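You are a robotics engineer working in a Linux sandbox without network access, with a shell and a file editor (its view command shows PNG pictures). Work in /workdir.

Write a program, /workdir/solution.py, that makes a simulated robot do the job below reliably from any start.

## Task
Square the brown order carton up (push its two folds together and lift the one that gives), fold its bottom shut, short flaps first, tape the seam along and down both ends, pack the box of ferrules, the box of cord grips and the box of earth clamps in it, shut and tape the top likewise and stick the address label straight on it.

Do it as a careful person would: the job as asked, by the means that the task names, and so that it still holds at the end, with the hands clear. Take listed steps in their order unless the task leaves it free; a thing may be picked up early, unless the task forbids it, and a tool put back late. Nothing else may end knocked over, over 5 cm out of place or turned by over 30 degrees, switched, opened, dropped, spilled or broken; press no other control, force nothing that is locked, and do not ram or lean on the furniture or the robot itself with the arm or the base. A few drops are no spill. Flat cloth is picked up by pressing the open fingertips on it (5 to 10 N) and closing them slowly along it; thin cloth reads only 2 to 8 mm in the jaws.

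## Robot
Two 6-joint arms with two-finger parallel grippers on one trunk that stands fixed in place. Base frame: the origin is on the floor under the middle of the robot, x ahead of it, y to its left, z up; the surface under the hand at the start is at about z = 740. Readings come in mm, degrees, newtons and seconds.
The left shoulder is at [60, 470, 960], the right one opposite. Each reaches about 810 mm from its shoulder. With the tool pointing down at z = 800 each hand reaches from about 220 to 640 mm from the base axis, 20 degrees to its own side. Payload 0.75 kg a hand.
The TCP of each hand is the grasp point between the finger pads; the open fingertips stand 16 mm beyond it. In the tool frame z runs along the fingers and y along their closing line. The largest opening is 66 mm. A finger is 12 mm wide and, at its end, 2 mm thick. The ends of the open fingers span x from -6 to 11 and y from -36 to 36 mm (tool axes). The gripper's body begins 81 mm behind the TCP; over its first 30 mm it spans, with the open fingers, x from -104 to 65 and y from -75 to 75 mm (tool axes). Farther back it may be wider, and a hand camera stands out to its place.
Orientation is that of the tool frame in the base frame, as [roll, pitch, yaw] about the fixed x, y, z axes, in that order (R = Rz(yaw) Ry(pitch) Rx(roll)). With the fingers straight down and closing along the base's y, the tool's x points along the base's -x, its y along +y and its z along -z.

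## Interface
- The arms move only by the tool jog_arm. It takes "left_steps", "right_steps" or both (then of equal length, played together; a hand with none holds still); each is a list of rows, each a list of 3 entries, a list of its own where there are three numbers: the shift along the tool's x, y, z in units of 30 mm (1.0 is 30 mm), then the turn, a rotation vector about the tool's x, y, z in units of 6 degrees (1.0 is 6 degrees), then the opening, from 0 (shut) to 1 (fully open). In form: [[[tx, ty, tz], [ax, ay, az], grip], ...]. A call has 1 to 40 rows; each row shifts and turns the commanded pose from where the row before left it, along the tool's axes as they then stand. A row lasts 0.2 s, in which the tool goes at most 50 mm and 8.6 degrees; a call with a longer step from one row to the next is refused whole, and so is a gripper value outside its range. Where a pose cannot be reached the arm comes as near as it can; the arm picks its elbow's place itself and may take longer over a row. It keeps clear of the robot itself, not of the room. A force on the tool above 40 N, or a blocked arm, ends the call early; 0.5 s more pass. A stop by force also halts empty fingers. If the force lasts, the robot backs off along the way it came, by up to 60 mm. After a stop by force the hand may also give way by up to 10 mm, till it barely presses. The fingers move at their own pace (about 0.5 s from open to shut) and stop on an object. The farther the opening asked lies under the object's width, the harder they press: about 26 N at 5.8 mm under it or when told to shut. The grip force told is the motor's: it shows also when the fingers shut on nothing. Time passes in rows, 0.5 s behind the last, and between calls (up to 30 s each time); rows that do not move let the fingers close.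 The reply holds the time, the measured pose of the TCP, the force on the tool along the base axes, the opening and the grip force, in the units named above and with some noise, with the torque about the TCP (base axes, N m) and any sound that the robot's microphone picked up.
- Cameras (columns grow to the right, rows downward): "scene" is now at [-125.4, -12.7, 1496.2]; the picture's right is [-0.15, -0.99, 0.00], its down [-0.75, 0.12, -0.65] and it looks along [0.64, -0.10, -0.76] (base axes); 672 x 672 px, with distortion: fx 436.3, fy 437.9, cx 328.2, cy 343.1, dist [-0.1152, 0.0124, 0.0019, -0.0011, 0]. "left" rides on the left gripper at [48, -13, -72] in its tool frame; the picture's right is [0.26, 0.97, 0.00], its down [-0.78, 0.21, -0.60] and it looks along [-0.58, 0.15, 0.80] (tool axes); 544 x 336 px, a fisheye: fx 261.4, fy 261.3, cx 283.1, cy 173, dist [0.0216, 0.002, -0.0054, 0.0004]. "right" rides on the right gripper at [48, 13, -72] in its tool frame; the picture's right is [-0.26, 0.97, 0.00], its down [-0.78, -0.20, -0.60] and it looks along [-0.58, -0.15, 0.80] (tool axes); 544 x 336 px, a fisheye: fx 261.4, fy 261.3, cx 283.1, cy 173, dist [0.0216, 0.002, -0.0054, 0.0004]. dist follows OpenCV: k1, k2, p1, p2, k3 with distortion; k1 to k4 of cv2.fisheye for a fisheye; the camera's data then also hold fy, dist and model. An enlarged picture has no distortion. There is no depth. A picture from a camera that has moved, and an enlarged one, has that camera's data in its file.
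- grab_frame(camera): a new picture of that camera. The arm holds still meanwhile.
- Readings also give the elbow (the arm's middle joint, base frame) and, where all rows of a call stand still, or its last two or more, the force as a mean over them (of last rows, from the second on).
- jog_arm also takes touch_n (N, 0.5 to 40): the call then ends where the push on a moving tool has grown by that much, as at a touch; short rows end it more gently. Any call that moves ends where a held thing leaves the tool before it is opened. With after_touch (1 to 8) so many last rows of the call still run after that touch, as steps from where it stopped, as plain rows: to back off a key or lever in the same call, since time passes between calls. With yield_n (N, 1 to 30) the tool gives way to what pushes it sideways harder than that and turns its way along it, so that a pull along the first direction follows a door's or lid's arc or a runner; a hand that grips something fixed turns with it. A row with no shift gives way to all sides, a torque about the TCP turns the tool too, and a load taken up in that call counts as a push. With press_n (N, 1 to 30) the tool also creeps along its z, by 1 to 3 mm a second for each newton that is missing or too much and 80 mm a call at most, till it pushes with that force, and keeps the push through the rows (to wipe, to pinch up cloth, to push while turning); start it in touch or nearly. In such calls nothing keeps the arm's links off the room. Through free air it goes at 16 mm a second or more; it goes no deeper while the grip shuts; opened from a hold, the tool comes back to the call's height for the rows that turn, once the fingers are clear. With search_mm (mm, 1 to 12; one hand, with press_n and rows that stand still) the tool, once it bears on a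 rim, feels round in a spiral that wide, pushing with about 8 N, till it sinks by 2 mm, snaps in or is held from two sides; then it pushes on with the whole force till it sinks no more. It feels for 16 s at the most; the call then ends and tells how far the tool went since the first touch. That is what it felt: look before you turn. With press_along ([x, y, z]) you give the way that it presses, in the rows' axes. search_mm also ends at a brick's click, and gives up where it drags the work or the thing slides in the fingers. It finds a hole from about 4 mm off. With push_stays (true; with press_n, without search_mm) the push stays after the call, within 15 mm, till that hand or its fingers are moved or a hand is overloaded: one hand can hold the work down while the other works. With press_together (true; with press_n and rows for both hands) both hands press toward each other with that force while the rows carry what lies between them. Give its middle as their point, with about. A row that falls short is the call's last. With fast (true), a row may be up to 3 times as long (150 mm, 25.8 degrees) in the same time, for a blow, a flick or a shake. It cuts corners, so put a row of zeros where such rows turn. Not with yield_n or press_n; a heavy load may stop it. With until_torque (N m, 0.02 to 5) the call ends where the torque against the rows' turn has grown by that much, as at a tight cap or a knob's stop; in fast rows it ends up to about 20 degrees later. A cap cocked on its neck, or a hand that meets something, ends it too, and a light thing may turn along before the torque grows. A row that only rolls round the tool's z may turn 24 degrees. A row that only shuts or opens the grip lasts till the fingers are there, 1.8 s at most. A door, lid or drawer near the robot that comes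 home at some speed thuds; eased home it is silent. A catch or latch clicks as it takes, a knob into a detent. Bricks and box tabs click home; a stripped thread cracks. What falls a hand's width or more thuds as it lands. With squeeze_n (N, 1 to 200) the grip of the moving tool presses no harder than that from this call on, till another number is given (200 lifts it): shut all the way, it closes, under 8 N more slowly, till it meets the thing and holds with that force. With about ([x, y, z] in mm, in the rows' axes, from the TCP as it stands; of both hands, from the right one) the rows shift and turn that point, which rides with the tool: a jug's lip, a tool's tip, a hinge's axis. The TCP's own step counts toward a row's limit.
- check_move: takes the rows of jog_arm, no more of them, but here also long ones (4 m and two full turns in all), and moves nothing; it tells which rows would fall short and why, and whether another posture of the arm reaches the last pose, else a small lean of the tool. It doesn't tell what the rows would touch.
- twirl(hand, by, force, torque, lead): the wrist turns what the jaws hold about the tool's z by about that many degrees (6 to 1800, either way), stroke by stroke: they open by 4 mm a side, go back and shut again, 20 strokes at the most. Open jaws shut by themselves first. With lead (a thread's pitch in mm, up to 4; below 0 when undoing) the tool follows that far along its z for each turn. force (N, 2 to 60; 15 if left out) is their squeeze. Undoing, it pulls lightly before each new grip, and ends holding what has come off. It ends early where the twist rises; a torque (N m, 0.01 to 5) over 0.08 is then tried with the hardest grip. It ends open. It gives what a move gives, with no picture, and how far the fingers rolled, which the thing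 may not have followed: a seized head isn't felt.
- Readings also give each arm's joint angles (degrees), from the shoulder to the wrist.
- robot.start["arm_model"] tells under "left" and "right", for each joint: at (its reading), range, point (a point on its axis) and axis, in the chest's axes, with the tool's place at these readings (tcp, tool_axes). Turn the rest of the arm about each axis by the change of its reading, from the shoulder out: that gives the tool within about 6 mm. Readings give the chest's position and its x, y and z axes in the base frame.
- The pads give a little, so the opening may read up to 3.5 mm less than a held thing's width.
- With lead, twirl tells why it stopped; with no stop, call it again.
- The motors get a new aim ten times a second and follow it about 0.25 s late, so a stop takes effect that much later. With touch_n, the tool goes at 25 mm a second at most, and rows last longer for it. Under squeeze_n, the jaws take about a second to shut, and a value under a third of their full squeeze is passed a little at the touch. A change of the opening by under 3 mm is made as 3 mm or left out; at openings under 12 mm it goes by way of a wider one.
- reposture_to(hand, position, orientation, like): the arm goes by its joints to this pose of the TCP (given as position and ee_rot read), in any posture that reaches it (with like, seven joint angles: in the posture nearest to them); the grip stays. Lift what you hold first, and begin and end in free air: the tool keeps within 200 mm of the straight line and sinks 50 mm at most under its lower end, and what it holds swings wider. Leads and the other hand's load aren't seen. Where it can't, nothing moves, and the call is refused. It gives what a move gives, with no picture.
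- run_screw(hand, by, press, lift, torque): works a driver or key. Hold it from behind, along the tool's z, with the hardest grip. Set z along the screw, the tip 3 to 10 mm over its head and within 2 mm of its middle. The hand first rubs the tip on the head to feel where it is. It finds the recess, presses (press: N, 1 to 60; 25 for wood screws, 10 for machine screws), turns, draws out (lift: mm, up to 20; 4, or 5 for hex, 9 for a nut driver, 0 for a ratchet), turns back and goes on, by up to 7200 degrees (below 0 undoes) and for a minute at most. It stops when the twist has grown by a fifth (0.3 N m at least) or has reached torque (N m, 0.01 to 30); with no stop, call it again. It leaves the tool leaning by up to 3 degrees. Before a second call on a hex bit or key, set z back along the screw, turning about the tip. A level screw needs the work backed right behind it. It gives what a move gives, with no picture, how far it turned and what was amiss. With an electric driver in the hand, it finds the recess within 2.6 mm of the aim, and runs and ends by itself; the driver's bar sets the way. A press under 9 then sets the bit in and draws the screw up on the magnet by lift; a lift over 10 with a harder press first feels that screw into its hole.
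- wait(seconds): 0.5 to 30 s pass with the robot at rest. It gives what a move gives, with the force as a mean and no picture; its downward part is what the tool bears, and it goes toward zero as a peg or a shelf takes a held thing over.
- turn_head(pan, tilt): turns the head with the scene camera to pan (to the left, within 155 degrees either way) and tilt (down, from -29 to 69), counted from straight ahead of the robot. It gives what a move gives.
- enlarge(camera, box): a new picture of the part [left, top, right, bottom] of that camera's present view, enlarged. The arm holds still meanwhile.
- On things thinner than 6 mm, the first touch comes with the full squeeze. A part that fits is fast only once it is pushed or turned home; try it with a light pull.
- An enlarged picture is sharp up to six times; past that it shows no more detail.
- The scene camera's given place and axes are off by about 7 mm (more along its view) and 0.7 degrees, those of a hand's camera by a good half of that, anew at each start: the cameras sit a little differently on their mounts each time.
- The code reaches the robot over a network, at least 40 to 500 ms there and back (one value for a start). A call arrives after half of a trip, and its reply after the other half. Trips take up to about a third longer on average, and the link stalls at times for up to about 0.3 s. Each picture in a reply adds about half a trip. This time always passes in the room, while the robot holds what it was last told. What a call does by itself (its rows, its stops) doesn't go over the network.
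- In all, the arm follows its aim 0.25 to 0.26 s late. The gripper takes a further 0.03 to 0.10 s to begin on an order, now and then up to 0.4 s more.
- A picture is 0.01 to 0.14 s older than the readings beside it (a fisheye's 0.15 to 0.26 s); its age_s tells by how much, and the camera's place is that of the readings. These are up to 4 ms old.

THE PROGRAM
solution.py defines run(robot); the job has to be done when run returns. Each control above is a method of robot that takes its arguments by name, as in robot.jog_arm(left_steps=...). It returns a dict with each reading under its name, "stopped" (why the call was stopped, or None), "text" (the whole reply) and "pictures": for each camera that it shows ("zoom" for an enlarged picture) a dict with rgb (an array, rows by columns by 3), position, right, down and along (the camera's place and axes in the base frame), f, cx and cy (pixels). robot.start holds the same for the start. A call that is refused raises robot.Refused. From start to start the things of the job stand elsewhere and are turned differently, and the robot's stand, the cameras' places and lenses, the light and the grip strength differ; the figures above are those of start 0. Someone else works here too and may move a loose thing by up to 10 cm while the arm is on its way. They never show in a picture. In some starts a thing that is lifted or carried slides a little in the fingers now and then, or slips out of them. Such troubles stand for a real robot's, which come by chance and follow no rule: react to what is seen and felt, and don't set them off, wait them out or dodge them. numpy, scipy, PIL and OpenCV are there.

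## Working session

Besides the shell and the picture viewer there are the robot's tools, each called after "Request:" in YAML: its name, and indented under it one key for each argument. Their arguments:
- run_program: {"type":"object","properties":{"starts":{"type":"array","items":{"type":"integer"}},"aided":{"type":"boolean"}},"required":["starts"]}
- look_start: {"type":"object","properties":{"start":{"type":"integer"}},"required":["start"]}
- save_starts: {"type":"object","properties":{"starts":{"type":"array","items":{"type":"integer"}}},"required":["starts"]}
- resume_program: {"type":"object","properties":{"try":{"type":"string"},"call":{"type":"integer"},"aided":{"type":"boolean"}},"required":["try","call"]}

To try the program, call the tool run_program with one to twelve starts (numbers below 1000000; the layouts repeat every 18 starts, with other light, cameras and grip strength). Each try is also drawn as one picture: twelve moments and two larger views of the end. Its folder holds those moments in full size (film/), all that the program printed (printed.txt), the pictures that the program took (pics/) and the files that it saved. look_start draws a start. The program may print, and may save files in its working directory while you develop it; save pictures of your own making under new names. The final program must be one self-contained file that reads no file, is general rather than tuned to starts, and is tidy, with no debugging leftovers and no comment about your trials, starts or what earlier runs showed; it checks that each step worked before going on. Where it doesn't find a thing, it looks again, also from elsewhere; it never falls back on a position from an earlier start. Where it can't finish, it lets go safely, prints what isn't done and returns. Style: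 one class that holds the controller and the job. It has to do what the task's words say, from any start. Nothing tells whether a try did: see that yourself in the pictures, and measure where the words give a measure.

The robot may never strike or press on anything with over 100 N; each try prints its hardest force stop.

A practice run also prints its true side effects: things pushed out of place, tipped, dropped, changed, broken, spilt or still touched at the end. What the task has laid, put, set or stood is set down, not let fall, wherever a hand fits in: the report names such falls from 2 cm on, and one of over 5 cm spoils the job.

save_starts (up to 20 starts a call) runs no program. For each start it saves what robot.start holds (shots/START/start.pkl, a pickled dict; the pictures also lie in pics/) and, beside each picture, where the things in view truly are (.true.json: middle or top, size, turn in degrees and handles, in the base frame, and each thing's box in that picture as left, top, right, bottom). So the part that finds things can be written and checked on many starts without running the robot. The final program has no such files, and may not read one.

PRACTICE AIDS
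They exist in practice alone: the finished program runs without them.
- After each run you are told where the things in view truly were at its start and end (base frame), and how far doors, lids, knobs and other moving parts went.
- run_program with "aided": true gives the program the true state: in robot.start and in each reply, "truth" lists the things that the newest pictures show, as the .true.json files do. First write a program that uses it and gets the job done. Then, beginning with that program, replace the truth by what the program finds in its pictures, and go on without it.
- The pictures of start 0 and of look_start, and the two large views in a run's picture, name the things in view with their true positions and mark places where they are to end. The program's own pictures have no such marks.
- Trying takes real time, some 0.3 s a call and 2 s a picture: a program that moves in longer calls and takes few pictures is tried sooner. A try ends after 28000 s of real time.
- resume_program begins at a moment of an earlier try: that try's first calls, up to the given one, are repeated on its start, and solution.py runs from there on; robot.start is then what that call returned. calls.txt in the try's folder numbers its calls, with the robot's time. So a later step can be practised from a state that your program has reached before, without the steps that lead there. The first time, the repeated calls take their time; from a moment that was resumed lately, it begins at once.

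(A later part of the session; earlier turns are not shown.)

```bash
cd /workdir; cat src/i_turn.py src/j_pack.py src/k_label.py src/z_run.py; cat harness.py; cat build.sh
```

```text
    # ------------------------------------------------------------------ turning and shifting the carton

    def carry(self, back, height, *way):
        """Squeezes the long walls between both hands' fingertips and takes them through (place, yaw, tipped forward)."""
        def poses(spot, yaw, tipped, gap, squeeze=0):
            left, axle = heading(yaw + 90), heading(yaw + 94)
            return {hand: (spot + side * (73.5 + gap) * left,
                           spin((tipped + 5) * axle) @ frame(-side * cosd(lean) * axle - sind(lean) * Z, -Z), 0,
                           squeeze * (0.15 * Z - side * left)) for hand, side in SIDE.items()}

        def spot(carton):
            return level(carton['centre'] - back * heading(carton['yaw']), TABLE + height)

        lean = 5 if self.carton['lie'] == 'upright' else 0
        carton = self.approach(self.locate, lambda carton: {
            hand: (*pose[:3], True) for hand, pose in poses(spot(carton) + 10 * Z, carton['yaw'], 0, 30).items()}, self.carton)
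        self.move(10, **poses(spot(carton), carton['yaw'], 0, 10))
        self.settle(*SIDE)
        self.move(4, rest=2, **poses(spot(carton), carton['yaw'], 0, -1.5, 6))
        self.move(7, 4, rest=2, **{hand: [poses(*point, -1.5, 6)[hand] for point in way] for hand in SIDE})
        end, yaw, tipped = way[-1]
        self.move(6, **poses(end + 2 * Z, yaw, tipped, 12))
        self.move(15, **poses(end + 60 * Z, yaw, 0.9 * tipped, 35))
        self.park()

    def shift(self, site, yaw, within):
        """Slides the standing carton to a site, unless it is there."""
        for _ in range(3):
            carton = self.locate()
            if norm(carton['centre'] - site) < within and abs(carton['yaw'] - yaw) < within / 4:
                return
            height = {'legs': 125, 'upright': 105}[carton['lie']]
            self.carry(0, height, (level(site, TABLE + height), yaw, 0))
            self.carton = dict(self.carton, centre=site, yaw=yaw)
        raise RuntimeError('the carton is not where the work needs it')

    def swivel(self, facing, turn):
        """Turns the carton clockwise with a fingertip of each hand, on the wall that faces some way and the opposite one."""
        def poses(carton, turned, gap, up=0):
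            normal = facing + wrap(carton['yaw'] - facing, 90) - turned
            half, aside = (103.5, 44) if abs(wrap(carton['yaw'] - facing, 180)) < 45 else (73.5, 62)
            spot = (half + gap) * heading(normal) + aside * heading(normal - 90)
            middle = level(carton['centre'], self.lid()[0][2] - 19 + up)
            return {'left': (middle + spot, frame(cosd(14) * heading(-72 + turned / 12) - sind(14) * Z, -Z), 0),
                    'right': (middle - spot, frame(sind(16) * heading(normal) - cosd(16) * Z, -X), 0)}

        carton = self.approach(self.locate, lambda carton: {
            hand: (*pose, hand == 'left') for hand, pose in poses(carton, 0, 24, 50).items()}, self.carton)
        way = [poses(carton, 0, 20), *[poses(carton, turned, 3) for turned in np.linspace(0, turn, 10)],
               poses(carton, turn, 22), poses(carton, turn, 30, 60)]
        self.move(8, **{hand: [both[hand] for both in way] for hand in SIDE})
        self.park()
        self.locate({'yaw': carton['yaw'] - turn}, {'yaw': carton['yaw'] - turn / 2}, {})

    def turn_round(self):
        """Brings the far end of the shut carton to the front."""
        site = self.taping_site()
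        if self.locate()['yaw'] > -40 and self.carton['centre'][1] > self.tray_edge() - 138:
            self.shift(vec(site[0], self.tray_edge() - 150, 0), TAPING_YAW, 12)
        for _ in range(4):
            facing = 160 + wrap(self.carton['yaw'] - 160, 90)
            self.swivel(facing, min(facing - 90 - TAPING_YAW, self.carton['yaw'] + 180 - TAPING_YAW))
            if self.carton['yaw'] < TAPING_YAW - 160:
                self.note_carton(dict(self.carton, yaw=self.carton['yaw'] + 180))
                return
        raise RuntimeError('the carton does not turn round')

    def quarter_turn(self, height, lifted, landed, end):
        middle = level((self.carton['centre'] - 55 * X + end) / 2, TABLE + lifted - 30)
        self.carry(55, height, (middle, self.carton['yaw'] / 2, 40), (level(end, TABLE + lifted), 0, 90),
                   (level(end, TABLE + landed), 0, 90))

    def turn_over(self):
        site = vec(max(335, self.near + 95), self.tray_edge() - 192, 0)
        self.locate()
        if self.carton['lie'] == 'legs':
            self.quarter_turn(125.5, 255, 156, site + 35 * X)
            self.locate({'lie': 'side', 'flaps': [0] * 4, 'angle': 180 - self.carton['angle'], 'centre': site + 35 * X, 'yaw': 0}, {})
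        if self.carton['lie'] == 'side':
            self.quarter_turn(122, 230, 114, site + 16 * X)
            self.locate({'lie': 'upright', 'centre': site, 'yaw': 0}, {})
        if self.carton['lie'] != 'upright':
            raise RuntimeError('the carton is not upright')

    # ------------------------------------------------------------------ packing

    def see_box(self, name):
        """A box where it was last seen, or else anywhere round about."""
        best = None
        known = self.boxes.get(name)
        searches = [(known['centre'], known['yaw'], 15, 8)] if known else []
        searches += [(self.tray['centre'], self.tray['yaw'] + 90, 115, 16), ((known or self.tray)['centre'], 0, 190, 88)]
        for centre, yaw, reach, swing in searches:
            box = self.find_box(self.look(level(centre, 780), 100 + reach), name, vec(*centre[:2], yaw), reach, swing)
            best = box if best is None or box['quality'] > best['quality'] else best
            if best['quality'] > 0.5:
                break
        if best['quality'] < 0.3:
            raise RuntimeError(f'the box of {name} is not to be seen')
        self.boxes[name] = best
        return best

    def box_grasp(self, name, box, end, lean, skew, back=0):
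        """Fingertips near one end of a box, with the hand leaning toward its other end."""
        toward = end * heading(box['yaw'] + skew)
        axes = frame(-cosd(lean) * Z - sind(lean) * toward, toward)
        tip = box['centre'] - (BOXES[name][0] / 2 - 28) * end * heading(box['yaw']) - 16 * Z
        return tip - back * axes[:, 2], axes, 66

    def packing_way(self, hand, name, carton):
        """Poses down to where a box is let go and up again, with the cameras threaded in between the flaps.

        The outer boxes go in with the hand rolled, and each shoves those before it up to the far end.
        """
        def pose(along, across, z, lean):
            return (level(carton['centre'] + along * ahead - across * side, z),
                    spin(-roll * left) @ frame(-cosd(lean) * Z - sind(lean) * side, side))

        def shaft(along):
            return [pose(share * along, *rest) for share, *rest in (
                (0.8, middle, 985, 28), (0.8, middle + 3, 925, 22), (0.9, 29, 870, 16), (0.95, 29, 838, 17), (1, 29, 806, 25))]

        down, shove, end, roll = {'ferrules': (38, 40, 40, 14), 'cord grips': (-21, 20, 13, 0),
                                  'earth clamps': (-39, -26, -41, -14)}[name]
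        ahead = heading(carton['yaw'])
        left = np.cross(Z, ahead)
        side, middle = SIDE[hand] * left, BOXES[name][0] / 2 - 28
        return shaft(down) + [pose(shove, 29, 804, 25), pose(end, 29, 804, 25), pose(end, 29, 783, 28)], shaft(end)[::-1]

    def plan_pick(self, hand, name, box, skews=(0,)):
        return self.best_posture(hand, ((choice, [self.box_grasp(name, box, *choice, back) for back in (0, 70)])
                                        for skew in skews for choice in itertools.product((1, -1), (34, 40, 46), (skew,))),
                                 ignore=('tray',))

    def reaches_carton(self, hand, carton, margin=0):
        carton = dict(carton, centre=carton['centre'] + margin * heading(-60 * SIDE[hand]))
        return all(inverse(hand, *pose) is not None for name in BOXES for pose in self.packing_way(hand, name, carton)[0])

    def take_box(self, hand, name, skews=(0,)):
        def plan(box):
            choice[:] = self.plan_pick(hand, name, box, skews) or ()
            if not choice:
                raise RuntimeError(f'the box of {name} is out of reach')
            return {hand: self.box_grasp(name, box, *choice, 70)}

        choice = []
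        box = self.approach(lambda: self.see_box(name), plan)
        tip, axes, _ = self.box_grasp(name, box, *choice)
        self.move(12, **{hand: (tip - 26 * axes[:, 2], axes)})
        self.settle(hand)
        self.move(8, **{hand: (tip, axes)})
        self.grip(hand, 0, 4)
        if abs(self.width(hand) + 2 - BOXES[name][1]) > 7 + abs(choice[2]) / 3:
            self.grip(hand, 66)
            self.move(15, **{hand: (tip - 70 * axes[:, 2], axes)})
            raise RuntimeError(f'the box of {name} was missed')
        self.holding[hand] = (name, tip, axes)
        corners = block_faces(box['centre'], box['yaw'], BOXES[name])
        self.carried[hand] = (np.vstack([corners[:, 0], corners.sum(1)]) - tip) @ axes
        self.move(12, **{hand: (tip + 70 * Z, axes)})

    def set_box_down(self, hand, tip, axes):
        self.travel(**{hand: (tip + 70 * Z, axes, 0)})
        self.move(8, rest=2, **{hand: (tip, axes)})
        self.grip(hand, 66)
        self.empty(hand)
        self.move(15, **{hand: (tip - 70 * axes[:, 2], axes)})

    def put_in(self, hand, name):
        way, back = self.packing_way(hand, name, self.carton)
        self.travel(0.8, **{hand: (*way[0], 0)})
        self.settle(hand)
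        for count, pose in enumerate(way[1:], 1):
            if self.width(hand) < 20:
                self.move(12, **{hand: way[count - 1::-1]})
                self.empty(hand)
                raise RuntimeError(f'the box of {name} has slipped out')
            self.move(10 if count < 3 else 6, **{hand: pose})
            if self.miss(hand)[2] > (10 if count < 5 else 22):
                self.move(12, **{hand: way[count - 1::-1]})
                raise RuntimeError(f'the box of {name} does not go in')
        self.grip(hand, min(66, BOXES[name][1] + 7), 4)
        self.empty(hand)
        self.packed.append(name)
        self.move(10, **{hand: back})

    def pack(self, name):
        if name in self.packed:
            return
        self.locate()
        beside_tray = dict(self.carton, yaw=0, centre=vec(self.carton['centre'][0], min(-40, self.tray_edge() - 86), 0))
        hand = 'left' if self.reaches_carton('left', beside_tray, 10) else 'right'
        if hand == 'right' and not self.plan_pick(hand, name, self.see_box(name)):
            self.take_box('left', name, (0, 12, -12, 24, -24))
            self.hand_over(name)
        if hand == 'left' and not self.reaches_carton(hand, self.carton, 3):
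            self.shift(beside_tray['centre'], 0, 12)
        self.take_box(hand, name)
        self.put_in(hand, name)
        self.park()

    def hand_over(self, name):
        """Sets a box down from the left hand on the spot that the ferrules have left, where the right hand reaches it."""
        _, tip, axes = self.holding['left']
        box = self.boxes[name]
        spot = min((self.tray['centre'] + end * 92 * heading(self.tray['yaw']) for end in (1, -1)), key=lambda place: place[0])
        shift = level(spot - box['centre'], 0)
        self.set_box_down('left', tip + shift, axes)
        self.boxes[name] = dict(box, centre=box['centre'] + shift)
        self.park()

    # ------------------------------------------------------------------ the label

    def see_label(self):
        for radius in (150, 280):
            label = self.find_label([self.look(self.label['centre'], radius)])
            if label:
                self.label = label
                self.mark_obstacles()
                return label
        raise RuntimeError('the label is not to be seen')

    def label_grasp(self, centre, yaw, choice, tilt, back=0, up=0):
        """The left fingertips on the near left corner of a label, one above it and one below."""
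        turn, side = choice
        along = heading(yaw + turn)
        tip = centre - 36 * heading(yaw) + 16 * heading(yaw + 90) - back * along + up * Z
        return tip, frame(cosd(tilt) * along - sind(tilt) * Z, side * np.cross(Z, along)), 24

    def stick_label(self):
        self.locate()
        top, ahead, left = self.lid()
        spot, yaw = top + 33 * left, self.carton['yaw']
        label = self.see_label()

        def poses(choice):
            return [self.label_grasp(label['centre'], label['yaw'], choice, 25, back) for back in (0, 45)]

        def lays(choice):
            return [self.label_grasp(spot, yaw, choice, 14, back, up) for back, up in ((0, 6), (0, 80), (45, 12))]

        choice = self.best_posture('left', ((choice, poses(choice)) for choice in itertools.product((-35, -45, -55, -65, -25), (1, -1))
                                            if self.best_posture('left', [(choice, lays(choice))], ('carton',))), ('feeder',))
        print(choice)
        if not choice:
            raise RuntimeError('the label is out of reach')
        self.travel(left=self.label_grasp(label['centre'], label['yaw'], choice, 25, 45, 10))
        self.settle('left')
        tip, axes, _ = poses(choice)[0]
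        self.move(8, left=(tip, axes))
        self.grip('left', 0, 4)
        out = heading(label['yaw'])
        self.move(10, left=[(tip + up * Z - back * out, axes) for back, up in ((10, 15), (60, 60), (70, 130))])
        self.carried['left'] = (lattice((-14, 86), (-48, 16), (0, -45)) @ spin(label['yaw'] * Z).T) @ axes
        self.travel(left=(*self.label_grasp(spot, yaw, choice, 14, up=80)[:2], 0))
        self.settle('left')
        self.look(spot, 150)
        self.move(6, rest=2, left=self.label_grasp(spot, yaw, choice, 14, up=30)[:2])
        self.look(spot, 150)
        self.move(4, rest=2, left=self.label_grasp(spot, yaw, choice, 14, up=7)[:2])
        self.look(spot, 150)
        axes = frame(-cosd(20) * Z + sind(20) * left, -left)
        self.travel(right=(spot + 28 * ahead + 50 * Z, axes, 30))
        self.move(6, right=[(spot + 28 * ahead + 10 * Z, axes), (spot + 28 * ahead + 2 * Z, axes, 30, -6 * Z)])
        self.look(spot, 150)
        self.grip('left', 12)
        self.move(6, left=[self.label_grasp(spot, yaw, choice, 14, back, up)[:2] for back, up in ((45, 10), (60, 60))])
        self.empty('left')
        self.park('left')
        self.look(spot, 150)
        self.move(6, right=[(spot - 28 * ahead + 2 * Z, axes, 30, -6 * Z)] * 2 + [(spot - 28 * ahead + 60 * Z, axes)])
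        self.park()
        self.look(spot, 150)

    # ------------------------------------------------------------------ the job

    def empty(self, hand):
        self.holding[hand] = None
        self.carried[hand], self.lever[hand], self.load[hand] = np.zeros((0, 3)), np.zeros(3), (np.zeros(3), 0)

    def let_go(self):
        """Backs both hands off, puts down what they hold and parks them."""
        for hand in SIDE:
            tip, axes = self.pose(hand)
            opening = 0 if self.holding[hand] else min(66, self.width(hand) + 12)
            ways = [(tip + back * axes[:, 2] + up * Z, axes, opening) for back, up in ((-40, 70), (-50, 20), (0, 50))]
            for attempt in [functools.partial(self.move, **{hand: way}) for way in ways if tip[2] < 1000]:
                if self.attempt(attempt):
                    break
        for hand, held in self.holding.items():
            if held:
                self.attempt(self.put_gun_back if held == 'gun' else functools.partial(self.set_box_down, hand, *held[1:]))
        for hand in SIDE:
            self.attempt(functools.partial(self.park, hand))

    def attempt(self, action):
        try:
            action()
        except (RuntimeError, self.robot.Refused) as trouble:
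            print(trouble)
            return False
        return True

    def close_top(self):
        self.shift(self.taping_site(), TAPING_YAW, 24)
        self.fold_flaps()

    def steps(self):
        def taping(face):
            return [(f'taping one end of its {face}', functools.partial(self.tape, True)), ('turning it round', self.turn_round),
                    (f'taping the other end of its {face}', functools.partial(self.tape, False))]

        return [('finding the things', self.survey), ('squaring the carton up', self.square),
                ('standing it bottom up', self.stand), ('folding its bottom', self.fold_flaps), *taping('bottom'),
                ('turning it over', self.turn_over),
                *[(f'packing the {name}', functools.partial(self.pack, name)) for name in BOXES],
                ('folding its top', self.close_top), *taping('top'), ('sticking the label on', self.stick_label)]

    def work(self):
        steps = self.steps()
        for done, (_, step) in enumerate(steps):
            for _ in range(3):
                if self.attempt(step):
                    break
                self.let_go()
            else:
                print('Not done: ' + ', '.join(name for name, _ in steps[done:]))
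                return
        print('The carton is packed, taped and labelled.')


def run(robot):
    Packer(robot).work()
import sys, os, pickle, time, traceback, glob
import numpy as np, cv2
import job
from job import *
np.set_printoptions(precision=1, suppress=True, linewidth=220, legacy='1.25')
class Spy:
    def __init__(s,robot,d): s.r=robot; s.d=d; s.start=robot.start; s.Refused=robot.Refused
    def __getattr__(s,n):
        f=getattr(s.r,n)
        def g(**k):
            d=s.d; d.calls+=1
            try: r=f(**k)
            except s.r.Refused as e: print('   ! refused',n,str(e)[:160]); raise
            if r.get('pictures') and 'truth' in r:
                t=r['truth']; d.truth={x['name']:x for x in (t['things'] if isinstance(t,dict) else t)}
            extra=[l for l in r['text'].split('\n') if l.startswith(('stopped','heard','right hand out','left hand out')) or 'reach' in l]
            if extra and not all(l in('heard: rip','heard: snap') for l in extra): print(f'   ! #{d.calls}',' | '.join(extra).split('; the commanded')[0].replace('the force on the tool changed by as much as was asked','touch')[:170]+(' '+extra[-1] if len(extra)>1 and extra[-1].startswith('heard') else ''))
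            return r
        return g
class Dev(Packer):
    def __init__(s,robot):
        s.calls=0; s.truth={}; s.stage=0
        super().__init__(Spy(robot,s))
        if s.now['clock']>0:
            k=s.key(); f=min(glob.glob('/workdir/ck/*.pkl'),key=lambda f:sum(abs(float(a)-float(b)) for a,b in zip(f[12:-4].split('_'),k.split('_'))))
            now=s.now; s.__dict__.update(pickle.load(open(f,'rb'))); s.now=now; print('resumed',f[12:],k,'stage',s.stage)
    def key(s): return '%.1f_%.0f_%.0f_%.0f'%(s.now['clock'],*s.now['left_position'][:2],s.now['right_position'][0])
    def keep(s,name=''):
        s.now=s.robot.wait(seconds=.5)
        d={k:v for k,v in s.__dict__.items() if k not in('robot','now','view','last')}
        if 'overview' in d: d['overview']=dict(d['overview'],rgb=np.zeros(d['overview']['rgb'].shape[:2],bool))
        pickle.dump(d,open(f'/workdir/ck/{s.key()}.pkl','wb')); print(f'== {name} done: call {s.calls} t={s.now["clock"]:.0f}',flush=True)
    def tell(s,h):
        p,R=s.pose(h); c,Rc=s.target(h)
        print(f"   #{s.calls} {h[0].upper()}",p,'err',p-c,turn_of(R@Rc.T),'w',s.width(h),s.now[h+'_gripper_force'],'q',s.joints(h).round().astype(int))
    verbose=()
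    def play(s,paths,**o):
        r=super().play(paths,**o); st=[f for f in traceback.extract_stack() if f.filename.endswith(('job.py','solution.py'))]
        w=[f for f in st if f.name in s.verbose]
        if w: print(f'   #{s.calls} {w[-1].name[:8]}:{w[-1].lineno}',' '.join(f"{h[0].upper()} {s.pose(h)[0]} m{s.miss(h)} w{s.width(h):.0f} F{np.round(s.now[h+'_contact_force']).astype(int)}" for h in paths))
        return r
    def true_carton(s):
        T={k.replace('brown order carton','').strip():v for k,v in s.truth.items() if k.startswith('brown order carton')}
        o=''; c=T.get(''); th=T['left wall']['now'] if 'left wall' in T else 180-T['back wall']['now'] if 'back wall' in T else None
        if c:
            f=vec(*c['centre']); lie=s.carton['lie']; t=th or s.carton['angle']
            if c['tilt']<45: y=c['yaw']+90; C=f+70*cosd(t)*heading(c['yaw'])
            elif lie=='side': y=np.nan; C=f-72*Y
            else:
                y=wrap(c['yaw'],180); C=f-72*np.cross(Z,heading(y))+70*cosd(t)*heading(c['yaw'])
            o=f"err {(s.carton['centre']-C)[:2]} {s.carton['yaw']-y:.1f} z{f[2]:.0f} tilt {c['tilt']}"
        return o+f' th {th} '+' '.join(f"{k[0]}{k.split()[1][0].upper()}{v['now']:.0f}" for k,v in sorted(T.items()) if 'flap' in k and abs(v['now'])>3)
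    def fit_carton(s,view,guess,reach,swing,loose):
        k,q=super().fit_carton(view,guess,reach,swing,loose); old=getattr(s,'carton',None); s.carton=k
        print(f"   #{s.calls} {k['lie']}",k['centre'][:2],f"yaw {k['yaw']:.1f} ang {k['angle']:.0f}",np.round(k['flaps']).astype(int),f'q{q:.2f} f{s.parts[1]:.2f} |',s.true_carton()); s.carton=old
        s.draw(view,outline(carton_faces(k),view['position'])[0]); return k,q
    def draw(s,view,pts,name=''):
        im=np.clip(view['rgb'][...,::-1],0,255).astype(np.uint8).copy()
        for u in project(view,pts): cv2.circle(im,tuple(int(x) for x in np.round(u)),1,(255,0,0),-1)
        cv2.imwrite(f'fit{s.calls:04d}{name}.jpg',im)
    def calibrate(s,views,flat):
        pickle.dump([dict(v,rgb=np.clip(v['rgb'],0,255).astype(np.uint8)) for v in views],open('views.pkl','wb'))
        r=super().calibrate(views,flat); print('   cal',r,s.scene_error,s.offset['left'],s.offset['right']); return r
    def survey(s):
        super().survey(); print('   gun',s.gun['centre'][:2],round(s.gun['yaw']),'tray',s.tray['centre'][:2],round(s.tray['yaw']),'label',s.label['centre'][:2],round(s.label['yaw']),'near/far',s.near,s.far,'cloth' in s.obstacles)
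    def thing(s,k): return next((v for n,v in s.truth.items() if k in n),None)
    def true_hold(s):
        g=s.thing('tape gun')
        if not g: return ''
        import dev
        tip,ax=s.pose('right'); c,G=dev.gunpose([g],ax@s.hold[1].T); z=G.T@ax
        return f"true tip {G.T@(tip-c)} lean {np.degrees(np.arctan2(z[0,2],-z[2,2])):.1f} roller err {c+G@ROLLER-tip-ax@s.lever['right']}"
    def see_hold(s):
        try: super().see_hold()
        finally:
            tip,ax=s.pose('right'); print(f'   #{s.calls} hold',s.hold[0],round(np.degrees(np.arcsin(s.hold[1][0,2])),1),'w',s.width('right'),s.parts,s.true_hold())
            pickle.dump((dict(s.last,rgb=np.clip(s.last['rgb'],0,255).astype(np.uint8)),tip,ax,s.true_hold()),open(f'hold{s.calls}.pkl','wb'))
            s.draw(s.last,tip+(np.vstack(GUN_PARTS)-s.hold[0])@s.hold[1]@ax.T)
    def look(s,*a): s.last=super().look(*a); return s.last
    spy=False
    def roll(s,*p,**k):
        try: r=super().roll(*p,**k); return r
        finally:
            if s.spy:
                s.look(s.lid()[0],230); t=s.thing('tape gun'); print('      ',s.true_carton()[:30],'w',s.width('right'),s.true_hold())
            if any(p[-1][3:]) or s.spy: print(f'   #{s.calls} roll',p[-1],'miss',s.miss('right'),'dq',(s.joints('right')-s.goal['right'][0]),s.heard.replace('heard: ',''))
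    def see_tape(s,reach):
        r=super().see_tape(reach); print('   tape',r); return r
    def find_box(s,view,name,*a,**k):
        b=super().find_box(view,name,*a,**k); t=s.thing('box of '+name)
        print(f"   #{s.calls} {name} q{b['quality']:.2f}",b['centre'][:2],t and ((b['centre']-t['centre'])[:2],round(wrap(b['yaw']-t['yaw'],180))))
        if b['quality']<.5: s.draw(view,outline(block_faces(b['centre'],b['yaw'],BOXES[name])[:1],view['position'],4)[0])
        return b
    def put_in(s,h,name):
        w=s.width(h); super().put_in(h,name); s.park(); s.look(level(s.carton['centre'],820),180); t=s.thing('box of '+name)
        print('   in',h,w,t and ((t['centre']-level(s.carton['centre'],740))@spin(Z*s.carton['yaw']),t['yaw'],t['tilt']))
    def attempt(s,f):
        try: f(); return True
        except (RuntimeError,s.robot.Refused) as e:
            tb=[x for x in traceback.extract_tb(e.__traceback__) if x.filename.endswith('job.py')]
            print(f'FAILED #{s.calls}',e,[(x.name,x.lineno) for x in tb][-4:]); return False
    def go(s,*a,**k):
        out=sys.stdout; sys.stdout=open('log.txt','w',buffering=1); t=time.time()
        try: s.go2(*a,**k)
        except Exception: print('FAILED crash',traceback.format_exc()[-600:])
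        finally: sys.stdout.close(); sys.stdout=out
        print('stage',s.stage,'real %.0f'%(time.time()-t)); print(''.join([l[:110].rstrip()+'\n' for l in open('log.txt') if l.startswith('FAILED')][-3:]))
    def go2(s,upto=99,tries=2,stages=None):
        if 'gun' in s.obstacles: del s.obstacles['gun']; s.mark_obstacles(); s.trim={h:np.zeros(6) for h in SIDE}
        for i,(name,f) in enumerate((stages or s.steps())[:upto+1]):
            if i<s.stage: continue
            for k in range(tries):
                if s.attempt(f): break
                [s.tell(h) for h in SIDE]; s.let_go()
            else: return False
            s.stage=i+1; s.keep(name)
        return True
#!/bin/sh
cd /workdir; cat src/[a-z]_*.py > job.py
```

```bash
cd /workdir; for s in 2 3 4; do echo "#### $s"; cut -c1-200 runs/092_start$s/log.txt | grep -v 'crease:\|wedge:' | head -60; done
```

```text
#### 2
   #10 tube [ 465.4 -159.3] yaw -1.0 ang 2 [0 0 0 0] q0.39 f0.92 | err [5.6 1.6] 0.0 z742 tilt 0 th 2.0 
   cal True [-2.1  1.6  5.2 -0.1  0.3 -0.4] [ 0.3  0.1 -0.2  0.  -1.1 -3.8] [ 0.1  0.1  0.2 -0.8 -0.7 -0. ]
   #61 tube [ 460.4 -162.1] yaw -1.5 ang 2 [0 0 0 0] q0.38 f0.96 | err [ 0.6 -1.1] -0.5 z742 tilt 0 th 2.0 
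   gun [ 470.4 -473.5] 14 tray [444. 123.] 0 label [515. 274.] 0 near/far 250.0 682.0 True
== finding the things done: call 62 t=140
   #63 tube [ 460.4 -162.5] yaw -1.5 ang 2 [0 0 0 0] q0.39 f0.96 | err [ 0.6 -1.5] -0.5 z742 tilt 0 th 2.0 
   #65 tube [ 460.4 -162. ] yaw -1.4 ang 2 [0 0 0 0] q0.37 f0.91 | err [ 0.6 -1. ] -0.4 z742 tilt 0 th 2.0 
   #69 tube [ 351.2 -179.3] yaw -0.4 ang 2 [0 0 0 0] q0.30 f0.82 | err [ 1.2 -1.3] -0.4 z742 tilt 0 th 2.0 
   #70 tube [ 351.4 -179.3] yaw -0.3 ang 2 [0 0 0 0] q0.30 f0.82 | err [ 1.4 -1.3] -0.3 z742 tilt 0 th 2.0 
   #72 tube [ 351.4 -180.5] yaw -0.4 ang 2 [0 0 0 0] q0.32 f0.87 | err [ 1.4 -2.6] -0.4 z742 tilt 0 th 2.0 
   #95 tube [ 347.9 -112.8] yaw -0.9 ang 91 [0 0 0 0] q0.43 f0.79 | err [ 0.9 -2.6] 0.1 z742 tilt 0 th 90.7 
== squaring the carton up done: call 96 t=232
   #97 tube [ 347.9 -112.8] yaw -0.9 ang 91 [0 0 0 0] q0.43 f0.79 | err [ 0.9 -2.6] 0.1 z742 tilt 0 th 90.7 
   #99 tube [ 348.3 -113.5] yaw -0.8 ang 92 [0 0 0 0] q0.41 f0.80 | err [ 1.3 -3.4] 0.2 z742 tilt 0 th 90.7 
   #108 legs [ 367.9 -150.8] yaw -14.3 ang 88 [0 0 0 0] q0.39 f0.70 | err [ 2.5 -3.5] -0.3 z866 tilt 90 th 88.1 
== standing it bottom up done: call 109 t=271
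   #110 legs [ 367.1 -150.8] yaw -14.3 ang 88 [ 4  0 -2  0] q0.47 f0.73 | err [ 1.8 -3.5] -0.3 z866 tilt 90 th 88.1 
   #112 legs [ 367.1 -150.8] yaw -14.3 ang 88 [ 4  0 -2  0] q0.45 f0.72 | err [ 1.8 -3.5] -0.3 z866 tilt 90 th 88.1 
   #116 legs [ 377.2 -152.9] yaw -14.4 ang 88 [44  0 -2  0] q0.51 f0.75 | err [ 2.3 -4.7] -0.4 z866 tilt 90 th 87.8 rB55
   #118 legs [ 376.9 -152.2] yaw -14.1 ang 88 [44  0 -2  0] q0.54 f0.76 | err [ 1.9 -4. ] -0.1 z866 tilt 90 th 87.8 rB55
   #122 legs [ 384.2 -154.2] yaw -13.4 ang 87 [41  0 -2  0] q0.53 f0.76 | err [ 1.8 -2.9] -0.4 z866 tilt 90 th 87.2 rB58
   #124 legs [ 384.2 -154.2] yaw -13.6 ang 87 [41  0 -2  0] q0.53 f0.75 | err [ 1.8 -2.9] -0.6 z866 tilt 90 th 87.2 rB58
   #131 legs [ 369.2 -153.5] yaw -14.1 ang 88 [41  0 54  0] q0.55 f0.79 | err [ 2.8 -4.2] -0.1 z866 tilt 90 th 88.2 lB52 rB58
   #133 legs [ 369.6 -153.5] yaw -14.1 ang 88 [41  0 54  0] q0.55 f0.77 | err [ 3.2 -4.2] -0.1 z866 tilt 90 th 88.2 lB52 rB58
   #139 legs [ 373.5 -154.6] yaw -12.8 ang 88 [41  0 80  0] q0.59 f0.80 | err [ 1.2 -3.8] -0.8 z866 tilt 90 th 87.7 lB81 rB58
   #141 legs [ 373.5 -155.1] yaw -13.1 ang 88 [41  0 80  0] q0.57 f0.78 | err [ 1.2 -4.3] -1.1 z866 tilt 90 th 87.7 lB81 rB58
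   ! #146 stopped in row 8 (right hand): the held thing left the tool
   #151 legs [ 373.9 -154.8] yaw -11.1 ang 88 [41  0 91  0] q0.59 f0.79 | err [ 2.6 -2.7] -0.1 z866 tilt 90 th 87.5 lB91 rB58
FAILED #151 a short flap stands too high [('fold_flaps', 1128)]
   #151 L [ 297.4  471.8 1055.3] err [-3.6  1.8 -0.1] [0.3 0.3 0.1] w 65.8 0.0 q [  0 -22 110   0  92   0]
   #151 R [ 299.3 -470.  1053.7] err [-1.8 -0.  -1.7] [-0.1  0.1  0.1] w 65.6 0.0 q [  0 -22 111   0  92   0]
   #152 legs [ 375.  -155.8] yaw -11.4 ang 88 [66  2 92  0] q0.56 f0.79 | err [ 3.7 -3.7] -0.4 z866 tilt 90 th 87.5 lB91 rB58
   #154 legs [ 375.  -155.8] yaw -11.4 ang 88 [66  2 92  0] q0.54 f0.79 | err [ 3.7 -3.7] -0.4 z866 tilt 90 th 87.5 lB91 rB58
   ! #156 stopped in row 8 (right hand): the held thing left the tool
   #161 legs [ 370.8 -153.8] yaw -9.7 ang 88 [16  2 92  0] q0.56 f0.79 | err [ 3.  -4.1] -0.7 z866 tilt 90 th 87.5 lB91 rB87
FAILED #161 a short flap stands too high [('fold_flaps', 1128)]
   #161 L [ 297.4  471.8 1055.3] err [-3.6  1.8 -0.1] [0.3 0.3 0.1] w 65.8 0.1 q [  0 -22 110   0  92   0]
   #161 R [ 299.4 -471.7 1054.9] err [-1.7 -1.7 -0.5] [-0.1  0.2  0.3] w 66.0 0.0 q [  0 -22 110   0  92  -1]
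#### 3
   #10 tube [ 400.1 -160.1] yaw 14.9 ang 2 [0 0 0 0] q0.44 f0.92 | err [-3.   7.5] -0.1 z742 tilt 0 th 2.0 
   cal True [-6.3  7.4  9.  -0.7 -0.  -0.4] [ 1.7 -0.3  1.1 -4.4 -2.   0.7] [-0.4 -0.2 -0.1  0.9  1.5  2.4]
   #61 tube [ 398.6 -167.1] yaw 14.6 ang 2 [0 0 0 0] q0.40 f0.97 | err [-4.5  0.5] -0.4 z742 tilt 0 th 2.0 
   gun [ 508.2 -467.8] 3 tray [389.2 115.9] 0 label [469.8 266.7] 3 near/far 218.0 620.0 True
== finding the things done: call 62 t=136
   #63 tube [ 398.6 -167.1] yaw 14.6 ang 2 [0 0 0 0] q0.40 f0.97 | err [-4.5  0.5] -0.4 z742 tilt 0 th 2.0 
   #65 tube [ 398.6 -167.4] yaw 14.4 ang 2 [0 0 0 0] q0.41 f0.95 | err [-4.5  0.1] -0.6 z742 tilt 0 th 2.0 
   #69 tube [ 326.6 -177.5] yaw 1.4 ang 2 [0 0 0 0] q0.18 f0.93 | err [-1.8  0.4] -0.6 z742 tilt 0 th 2.0 
   #70 tube [ 328.5 -175.7] yaw 2.3 ang 2 [0 0 0 0] q0.23 f0.94 | err [0.1 2.2] 0.3 z742 tilt 0 th 2.0 
   #71 tube [ 327.8 -176.4] yaw 2.1 ang 2 [0 0 0 0] q0.19 f0.92 | err [-0.7  1.5] 0.1 z742 tilt 0 th 2.0 
   #72 tube [ 327.5 -176. ] yaw 2.0 ang 2 [0 0 0 0] q0.26 f0.94 | err [-0.9  1.9] 0.0 z742 tilt 0 th 2.0 
   #74 tube [ 326.6 -177.5] yaw 1.5 ang 2 [0 0 0 0] q0.22 f0.94 | err [-1.8  0.4] -0.5 z742 tilt 0 th 2.0 
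   #97 tube [ 324.5 -106.3] yaw 0.8 ang 91 [0 0 0 0] q0.39 f0.86 | err [-0.5  1. ] -0.2 z742 tilt 0 th 90.6 
== squaring the carton up done: call 98 t=228
   #99 tube [ 320.4 -106.7] yaw 0.8 ang 91 [0 0 0 0] q0.41 f0.88 | err [-4.6  0.6] -0.2 z742 tilt 0 th 90.6 
   #101 tube [ 320.5 -107. ] yaw 0.8 ang 91 [0 0 0 0] q0.36 f0.87 | err [-4.5  0.2] -0.2 z742 tilt 0 th 90.6 
   #110 legs [ 368.1 -149. ] yaw -16.1 ang 90 [0 0 0 0] q0.43 f0.81 | err [-1.9  0.6] -0.1 z866 tilt 90 th 88.2 
== standing it bottom up done: call 111 t=266
   #112 legs [ 366.2 -148.6] yaw -16.5 ang 88 [ 4  2 -3  0] q0.49 f0.84 | err [-3.8  1. ] -0.5 z866 tilt 90 th 88.2 
   #114 legs [ 366.2 -149.1] yaw -16.9 ang 90 [ 4  2 -3  0] q0.48 f0.84 | err [-3.8  0.5] -0.9 z866 tilt 90 th 88.2 
   #119 legs [ 374.8 -151.9] yaw -16.4 ang 88 [49  2 -3  0] q0.52 f0.85 | err [-5.3  0. ] -1.4 z866 tilt 90 th 88.0 rB56
   #121 legs [ 375.1 -151.5] yaw -16.1 ang 88 [49  2 -3  0] q0.51 f0.84 | err [-4.9  0.4] -1.1 z866 tilt 90 th 88.0 rB56
   ! #124 stopped in row 6 (right hand): the held thing left the tool
   ! #125 stopped in row 3 (right hand): the held thing left the tool
   #130 legs [ 377.8 -150.1] yaw -14.2 ang 88 [16  2 -3  0] q0.52 f0.85 | err [-3.1  0.1] -0.2 z866 tilt 90 th 87.7 rB86
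   #132 legs [ 377.9 -149.6] yaw -14.2 ang 88 [16  2 -3  0] q0.53 f0.84 | err [-3.   0.6] -0.2 z866 tilt 90 th 87.7 rB86
   #137 legs [ 367.5 -148.5] yaw -13.4 ang 90 [16  2 62  0] q0.52 f0.79 | err [-1.5  2.2] 0.6 z866 tilt 90 th 89.5 lB59 rB86
   #139 legs [ 366.4 -150.1] yaw -14.8 ang 90 [16  2 62  0] q0.54 f0.78 | err [-2.6  0.6] -0.8 z866 tilt 90 th 89.5 lB59 rB86
   ! #142 stopped in row 8 (right hand): the held thing left the tool
   #147 legs [ 369.9 -149.8] yaw -14.1 ang 89 [16  2 86  0] q0.56 f0.82 | err [-3. -0.] -1.1 z866 tilt 90 th 88.4 lB87 rB86
FAILED #147 a short flap stands too high [('fold_flaps', 1128)]
   #147 L [ 298.6  471.  1055.1] err [-2.5  1.  -0.3] [0.1 0.2 0. ] w 65.7 0.1 q [  0 -22 110   0  92   0]
   #147 R [ 302.4 -468.6 1054.2] err [ 1.3  1.4 -1.2] [-0.3  0.2  0.2] w 65.4 0.1 q [  1 -22 110   0  92   0]
   #148 legs [ 369.9 -149.8] yaw -14.1 ang 89 [17  2 86  0] q0.56 f0.82 | err [-3. -0.] -1.1 z866 tilt 90 th 88.4 lB87 rB86
   #150 legs [ 369.5 -149.9] yaw -14.3 ang 89 [17  2 86  0] q0.54 f0.81 | err [-3.4 -0.2] -1.3 z866 tilt 90 th 88.4 lB87 rB86
   #154 legs [ 370.6 -149.6] yaw -13.8 ang 88 [17  2 86  0] q0.55 f0.82 | err [-2.7 -0. ] -0.8 z866 tilt 90 th 87.9 lB86 rB86
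   #156 legs [ 370.6 -149.6] yaw -13.8 ang 88 [17  2 86  0] q0.54 f0.81 | err [-2.7 -0. ] -0.8 z866 tilt 90 th 87.9 lB86 rB86
   #160 legs [ 371.4 -150. ] yaw -13.6 ang 88 [16  2 86  0] q0.55 f0.82 | err [-2.5  0.5] -0.6 z866 tilt 90 th 87.5 lB86 rB86
FAILED #160 a short flap stands too high [('fold_flaps', 1128)]
   #160 L [ 298.6  471.  1055.1] err [-2.5  1.  -0.3] [0.1 0.2 0. ] w 65.7 0.0 q [  0 -22 110   0  92   0]
   #160 R [ 300.9 -468.3 1055.1] err [-0.2  1.7 -0.3] [-0.1  0.3  0.3] w 65.7 0.0 q [  0 -22 110   0  92   0]
#### 4
   #10 tube [ 516.2 -250.4] yaw 1.3 ang 2 [0 0 0 0] q0.40 f0.95 | err [0.7 2.5] -0.7 z742 tilt 0 th 2.0 
   cal True [ 1.4  2.4 -0.9 -0.5  0.3 -0. ] [-0.5  0.2 -0.4  1.6  0.7 -1. ] [-0.9 -0.4  0.7  2.4 -0.5 -3.3]
   #61 tube [ 512.7 -253.6] yaw 1.6 ang 2 [0 0 0 0] q0.43 f0.95 | err [-2.8 -0.6] -0.4 z742 tilt 0 th 2.0 
   gun [ 588.1 -549.5] 5 tray [488.5  14. ] 0 label [607.5 162.2] 4 near/far 286.0 660.0 True
== finding the things done: call 62 t=138
   #63 tube [ 512.7 -253.6] yaw 1.6 ang 2 [0 0 0 0] q0.43 f0.95 | err [-2.8 -0.6] -0.4 z742 tilt 0 th 2.0 
   #65 tube [ 512.6 -253.6] yaw 1.5 ang 2 [0 0 0 0] q0.42 f0.90 | err [-2.9 -0.6] -0.5 z742 tilt 0 th 2.0 
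   #68 tube [ 389.1 -276.1] yaw 0.6 ang 2 [0 0 0 0] q0.34 f0.67 | err [-2.1 -0.2] -0.4 z742 tilt 0 th 2.0 
   #69 tube [ 388.9 -276.4] yaw 0.4 ang 2 [0 0 0 0] q0.35 f0.68 | err [-2.3 -0.4] -0.6 z742 tilt 0 th 2.0 
   #71 tube [ 389.2 -276.4] yaw 0.4 ang 2 [0 0 0 0] q0.30 f0.64 | err [-2.  -0.4] -0.6 z742 tilt 0 th 2.0 
   #98 tube [ 390.7 -207.5] yaw 0.9 ang 90 [0 0 0 0] q0.42 f0.69 | err [-1.2 -1.1] -0.1 z742 tilt 0 th 90.5 
== squaring the carton up done: call 99 t=231
   #100 tube [ 390.7 -207.5] yaw 0.9 ang 90 [0 0 0 0] q0.42 f0.69 | err [-1.2 -1.1] -0.1 z742 tilt 0 th 90.5 
   #102 tube [ 390.7 -207.5] yaw 0.9 ang 90 [0 0 0 0] q0.46 f0.75 | err [-1.2 -1.1] -0.1 z742 tilt 0 th 90.5 
   #112 legs [ 387.6 -159.1] yaw -14.6 ang 86 [0 0 0 0] q0.13 f0.51 | err [ -0.1 -10.3] 0.4 z877 tilt 94 th 87.8 
   #112 tube [ 407.7 -182.8] yaw 14.9 ang 91 [0 0 0 0] q0.00 f0.22 | err [ 20. -34.] 29.9 z877 tilt 94 th 87.8 
   #113 legs [ 389.5 -159.1] yaw -14.8 ang 85 [0 0 0 0] q0.17 f0.55 | err [  1.7 -10.3] 0.2 z877 tilt 94 th 87.8 
   #113 tube [ 475.6 -159. ] yaw -0.3 ang 91 [0 0 0 0] q0.02 f0.42 | err [ 87.8 -10.1] 14.7 z877 tilt 94 th 87.8 
== standing it bottom up done: call 114 t=275
   #115 legs [ 386.9 -158.8] yaw -14.8 ang 86 [ 4  0 -1  0] q0.16 f0.52 | err [-0.9 -9.9] 0.2 z877 tilt 94 th 87.8 
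   #116 legs [ 388.4 -157.3] yaw -14.9 ang 83 [ 4  1 -4 -2] q0.23 f0.57 | err [ 0.6 -8.4] 0.1 z877 tilt 94 th 87.8 
   #118 legs [ 387.6 -157.3] yaw -15.1 ang 83 [ 4  1 -4 -2] q0.15 f0.51 | err [-0.1 -8.4] -0.1 z877 tilt 94 th 87.8 
   #119 legs [ 387.6 -157.3] yaw -15.1 ang 83 [ 4  1 -4 -2] q0.18 f0.55 | err [-0.1 -8.4] -0.1 z877 tilt 94 th 87.8 
   #123 legs [ 387.6 -148. ] yaw -10.0 ang 87 [40  1 -4 -2] q0.29 f0.57 | err [-1.4  0.3] 0.0 z866 tilt 90 th 87.1 rB58
   #125 legs [ 388. -148.] yaw -9.8 ang 87 [40  1 -4 -2] q0.24 f0.52 | err [-1.   0.3] 0.2 z866 tilt 90 th 87.1 rB58
   #130 legs [ 394.5 -148.5] yaw -10.4 ang 88 [40  1 -4 -2] q0.30 f0.58 | err [-1.6 -0.2] -0.4 z866 tilt 90 th 87.2 rB60
   #132 legs [ 394.5 -148.5] yaw -9.8 ang 87 [40  1 -4 -2] q0.29 f0.57 | err [-1.6 -0.2] 0.2 z866 tilt 90 th 87.2 rB60
   #139 legs [ 381.9 -148.5] yaw -9.8 ang 89 [40  1 54 -2] q0.37 f0.60 | err [-0.8  0.3] 0.2 z866 tilt 90 th 89.3 lB51 rB59
   #141 legs [ 381.9 -148.5] yaw -9.8 ang 89 [40  1 54 -2] q0.35 f0.57 | err [-0.8  0.3] 0.2 z866 tilt 90 th 89.3 lB51 rB59
   ! #146 stopped in row 8 (right hand): the held thing left the tool
   #151 legs [ 383.5 -149.6] yaw -8.4 ang 88 [40  1 84 -2] q0.40 f0.59 | err [-1.8 -0.6] -0.4 z866 tilt 90 th 88.6 lB84 rB59
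   #153 legs [ 383.9 -149.6] yaw -8.4 ang 88 [40  1 84 -2] q0.37 f0.58 | err [-1.4 -0.6] -0.4 z866 tilt 90 th 88.6 lB84 rB59
   #158 legs [ 386.6 -150.4] yaw -7.2 ang 89 [40  1 89 -2] q0.36 f0.59 | err [-0.5 -1.2] -0.2 z866 tilt 90 th 88.3 lB89 rB59
FAILED #158 a short flap stands too high [('fold_flaps', 1128)]
   #158 L [ 298.3  471.3 1055.9] err [-2.8  1.3  0.5] [-0.2 -0.   0.1] w 65.7 0.0 q [  0 -23 110   0  92   0]
   #158 R [ 301.2 -469.5 1055.1] err [ 0.1  0.5 -0.3] [-0.3  0.3  0.2] w 66.0 0.0 q [  0 -22 110   0  92   0]
   #159 legs [ 386.6 -151.3] yaw -7.2 ang 88 [38  3 89 -1] q0.39 f0.60 | err [-0.5 -2. ] -0.2 z866 tilt 90 th 88.3 lB89 rB59
   #161 legs [ 386.6 -151.3] yaw -7.2 ang 88 [38  3 89 -1] q0.31 f0.54 | err [-0.5 -2. ] -0.2 z866 tilt 90 th 88.3 lB89 rB59
   #166 legs [ 392.  -148.3] yaw -4.9 ang 88 [37  3 89 -1] q0.36 f0.59 | err [-0.3 -0.8] 0.1 z866 tilt 90 th 87.2 lB89 rB60
   #168 legs [ 392.  -148.3] yaw -4.9 ang 88 [37  3 89 -1] q0.29 f0.54 | err [-0.3 -0.8] 0.1 z866 tilt 90 th 87.2 lB89 rB60
   #172 legs [ 397.  -148.3] yaw -4.3 ang 88 [36  3 89 -1] q0.35 f0.59 | err [-1.6 -1.7] -0.3 z866 tilt 90 th 87.2 lB89 rB62
FAILED #172 a short flap stands too high [('fold_flaps', 1128)]
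   #172 L [ 298.3  471.3 1055.9] err [-2.8  1.3  0.5] [-0.2 -0.   0.1] w 65.7 0.1 q [  0 -23 110   0  92   0]
   #172 R [ 300.5 -469.1 1054.9] err [-0.5  0.9 -0.5] [-0.2  0.2 -0.1] w 65.7 0.0 q [  0 -22 110   0  92   0]
```

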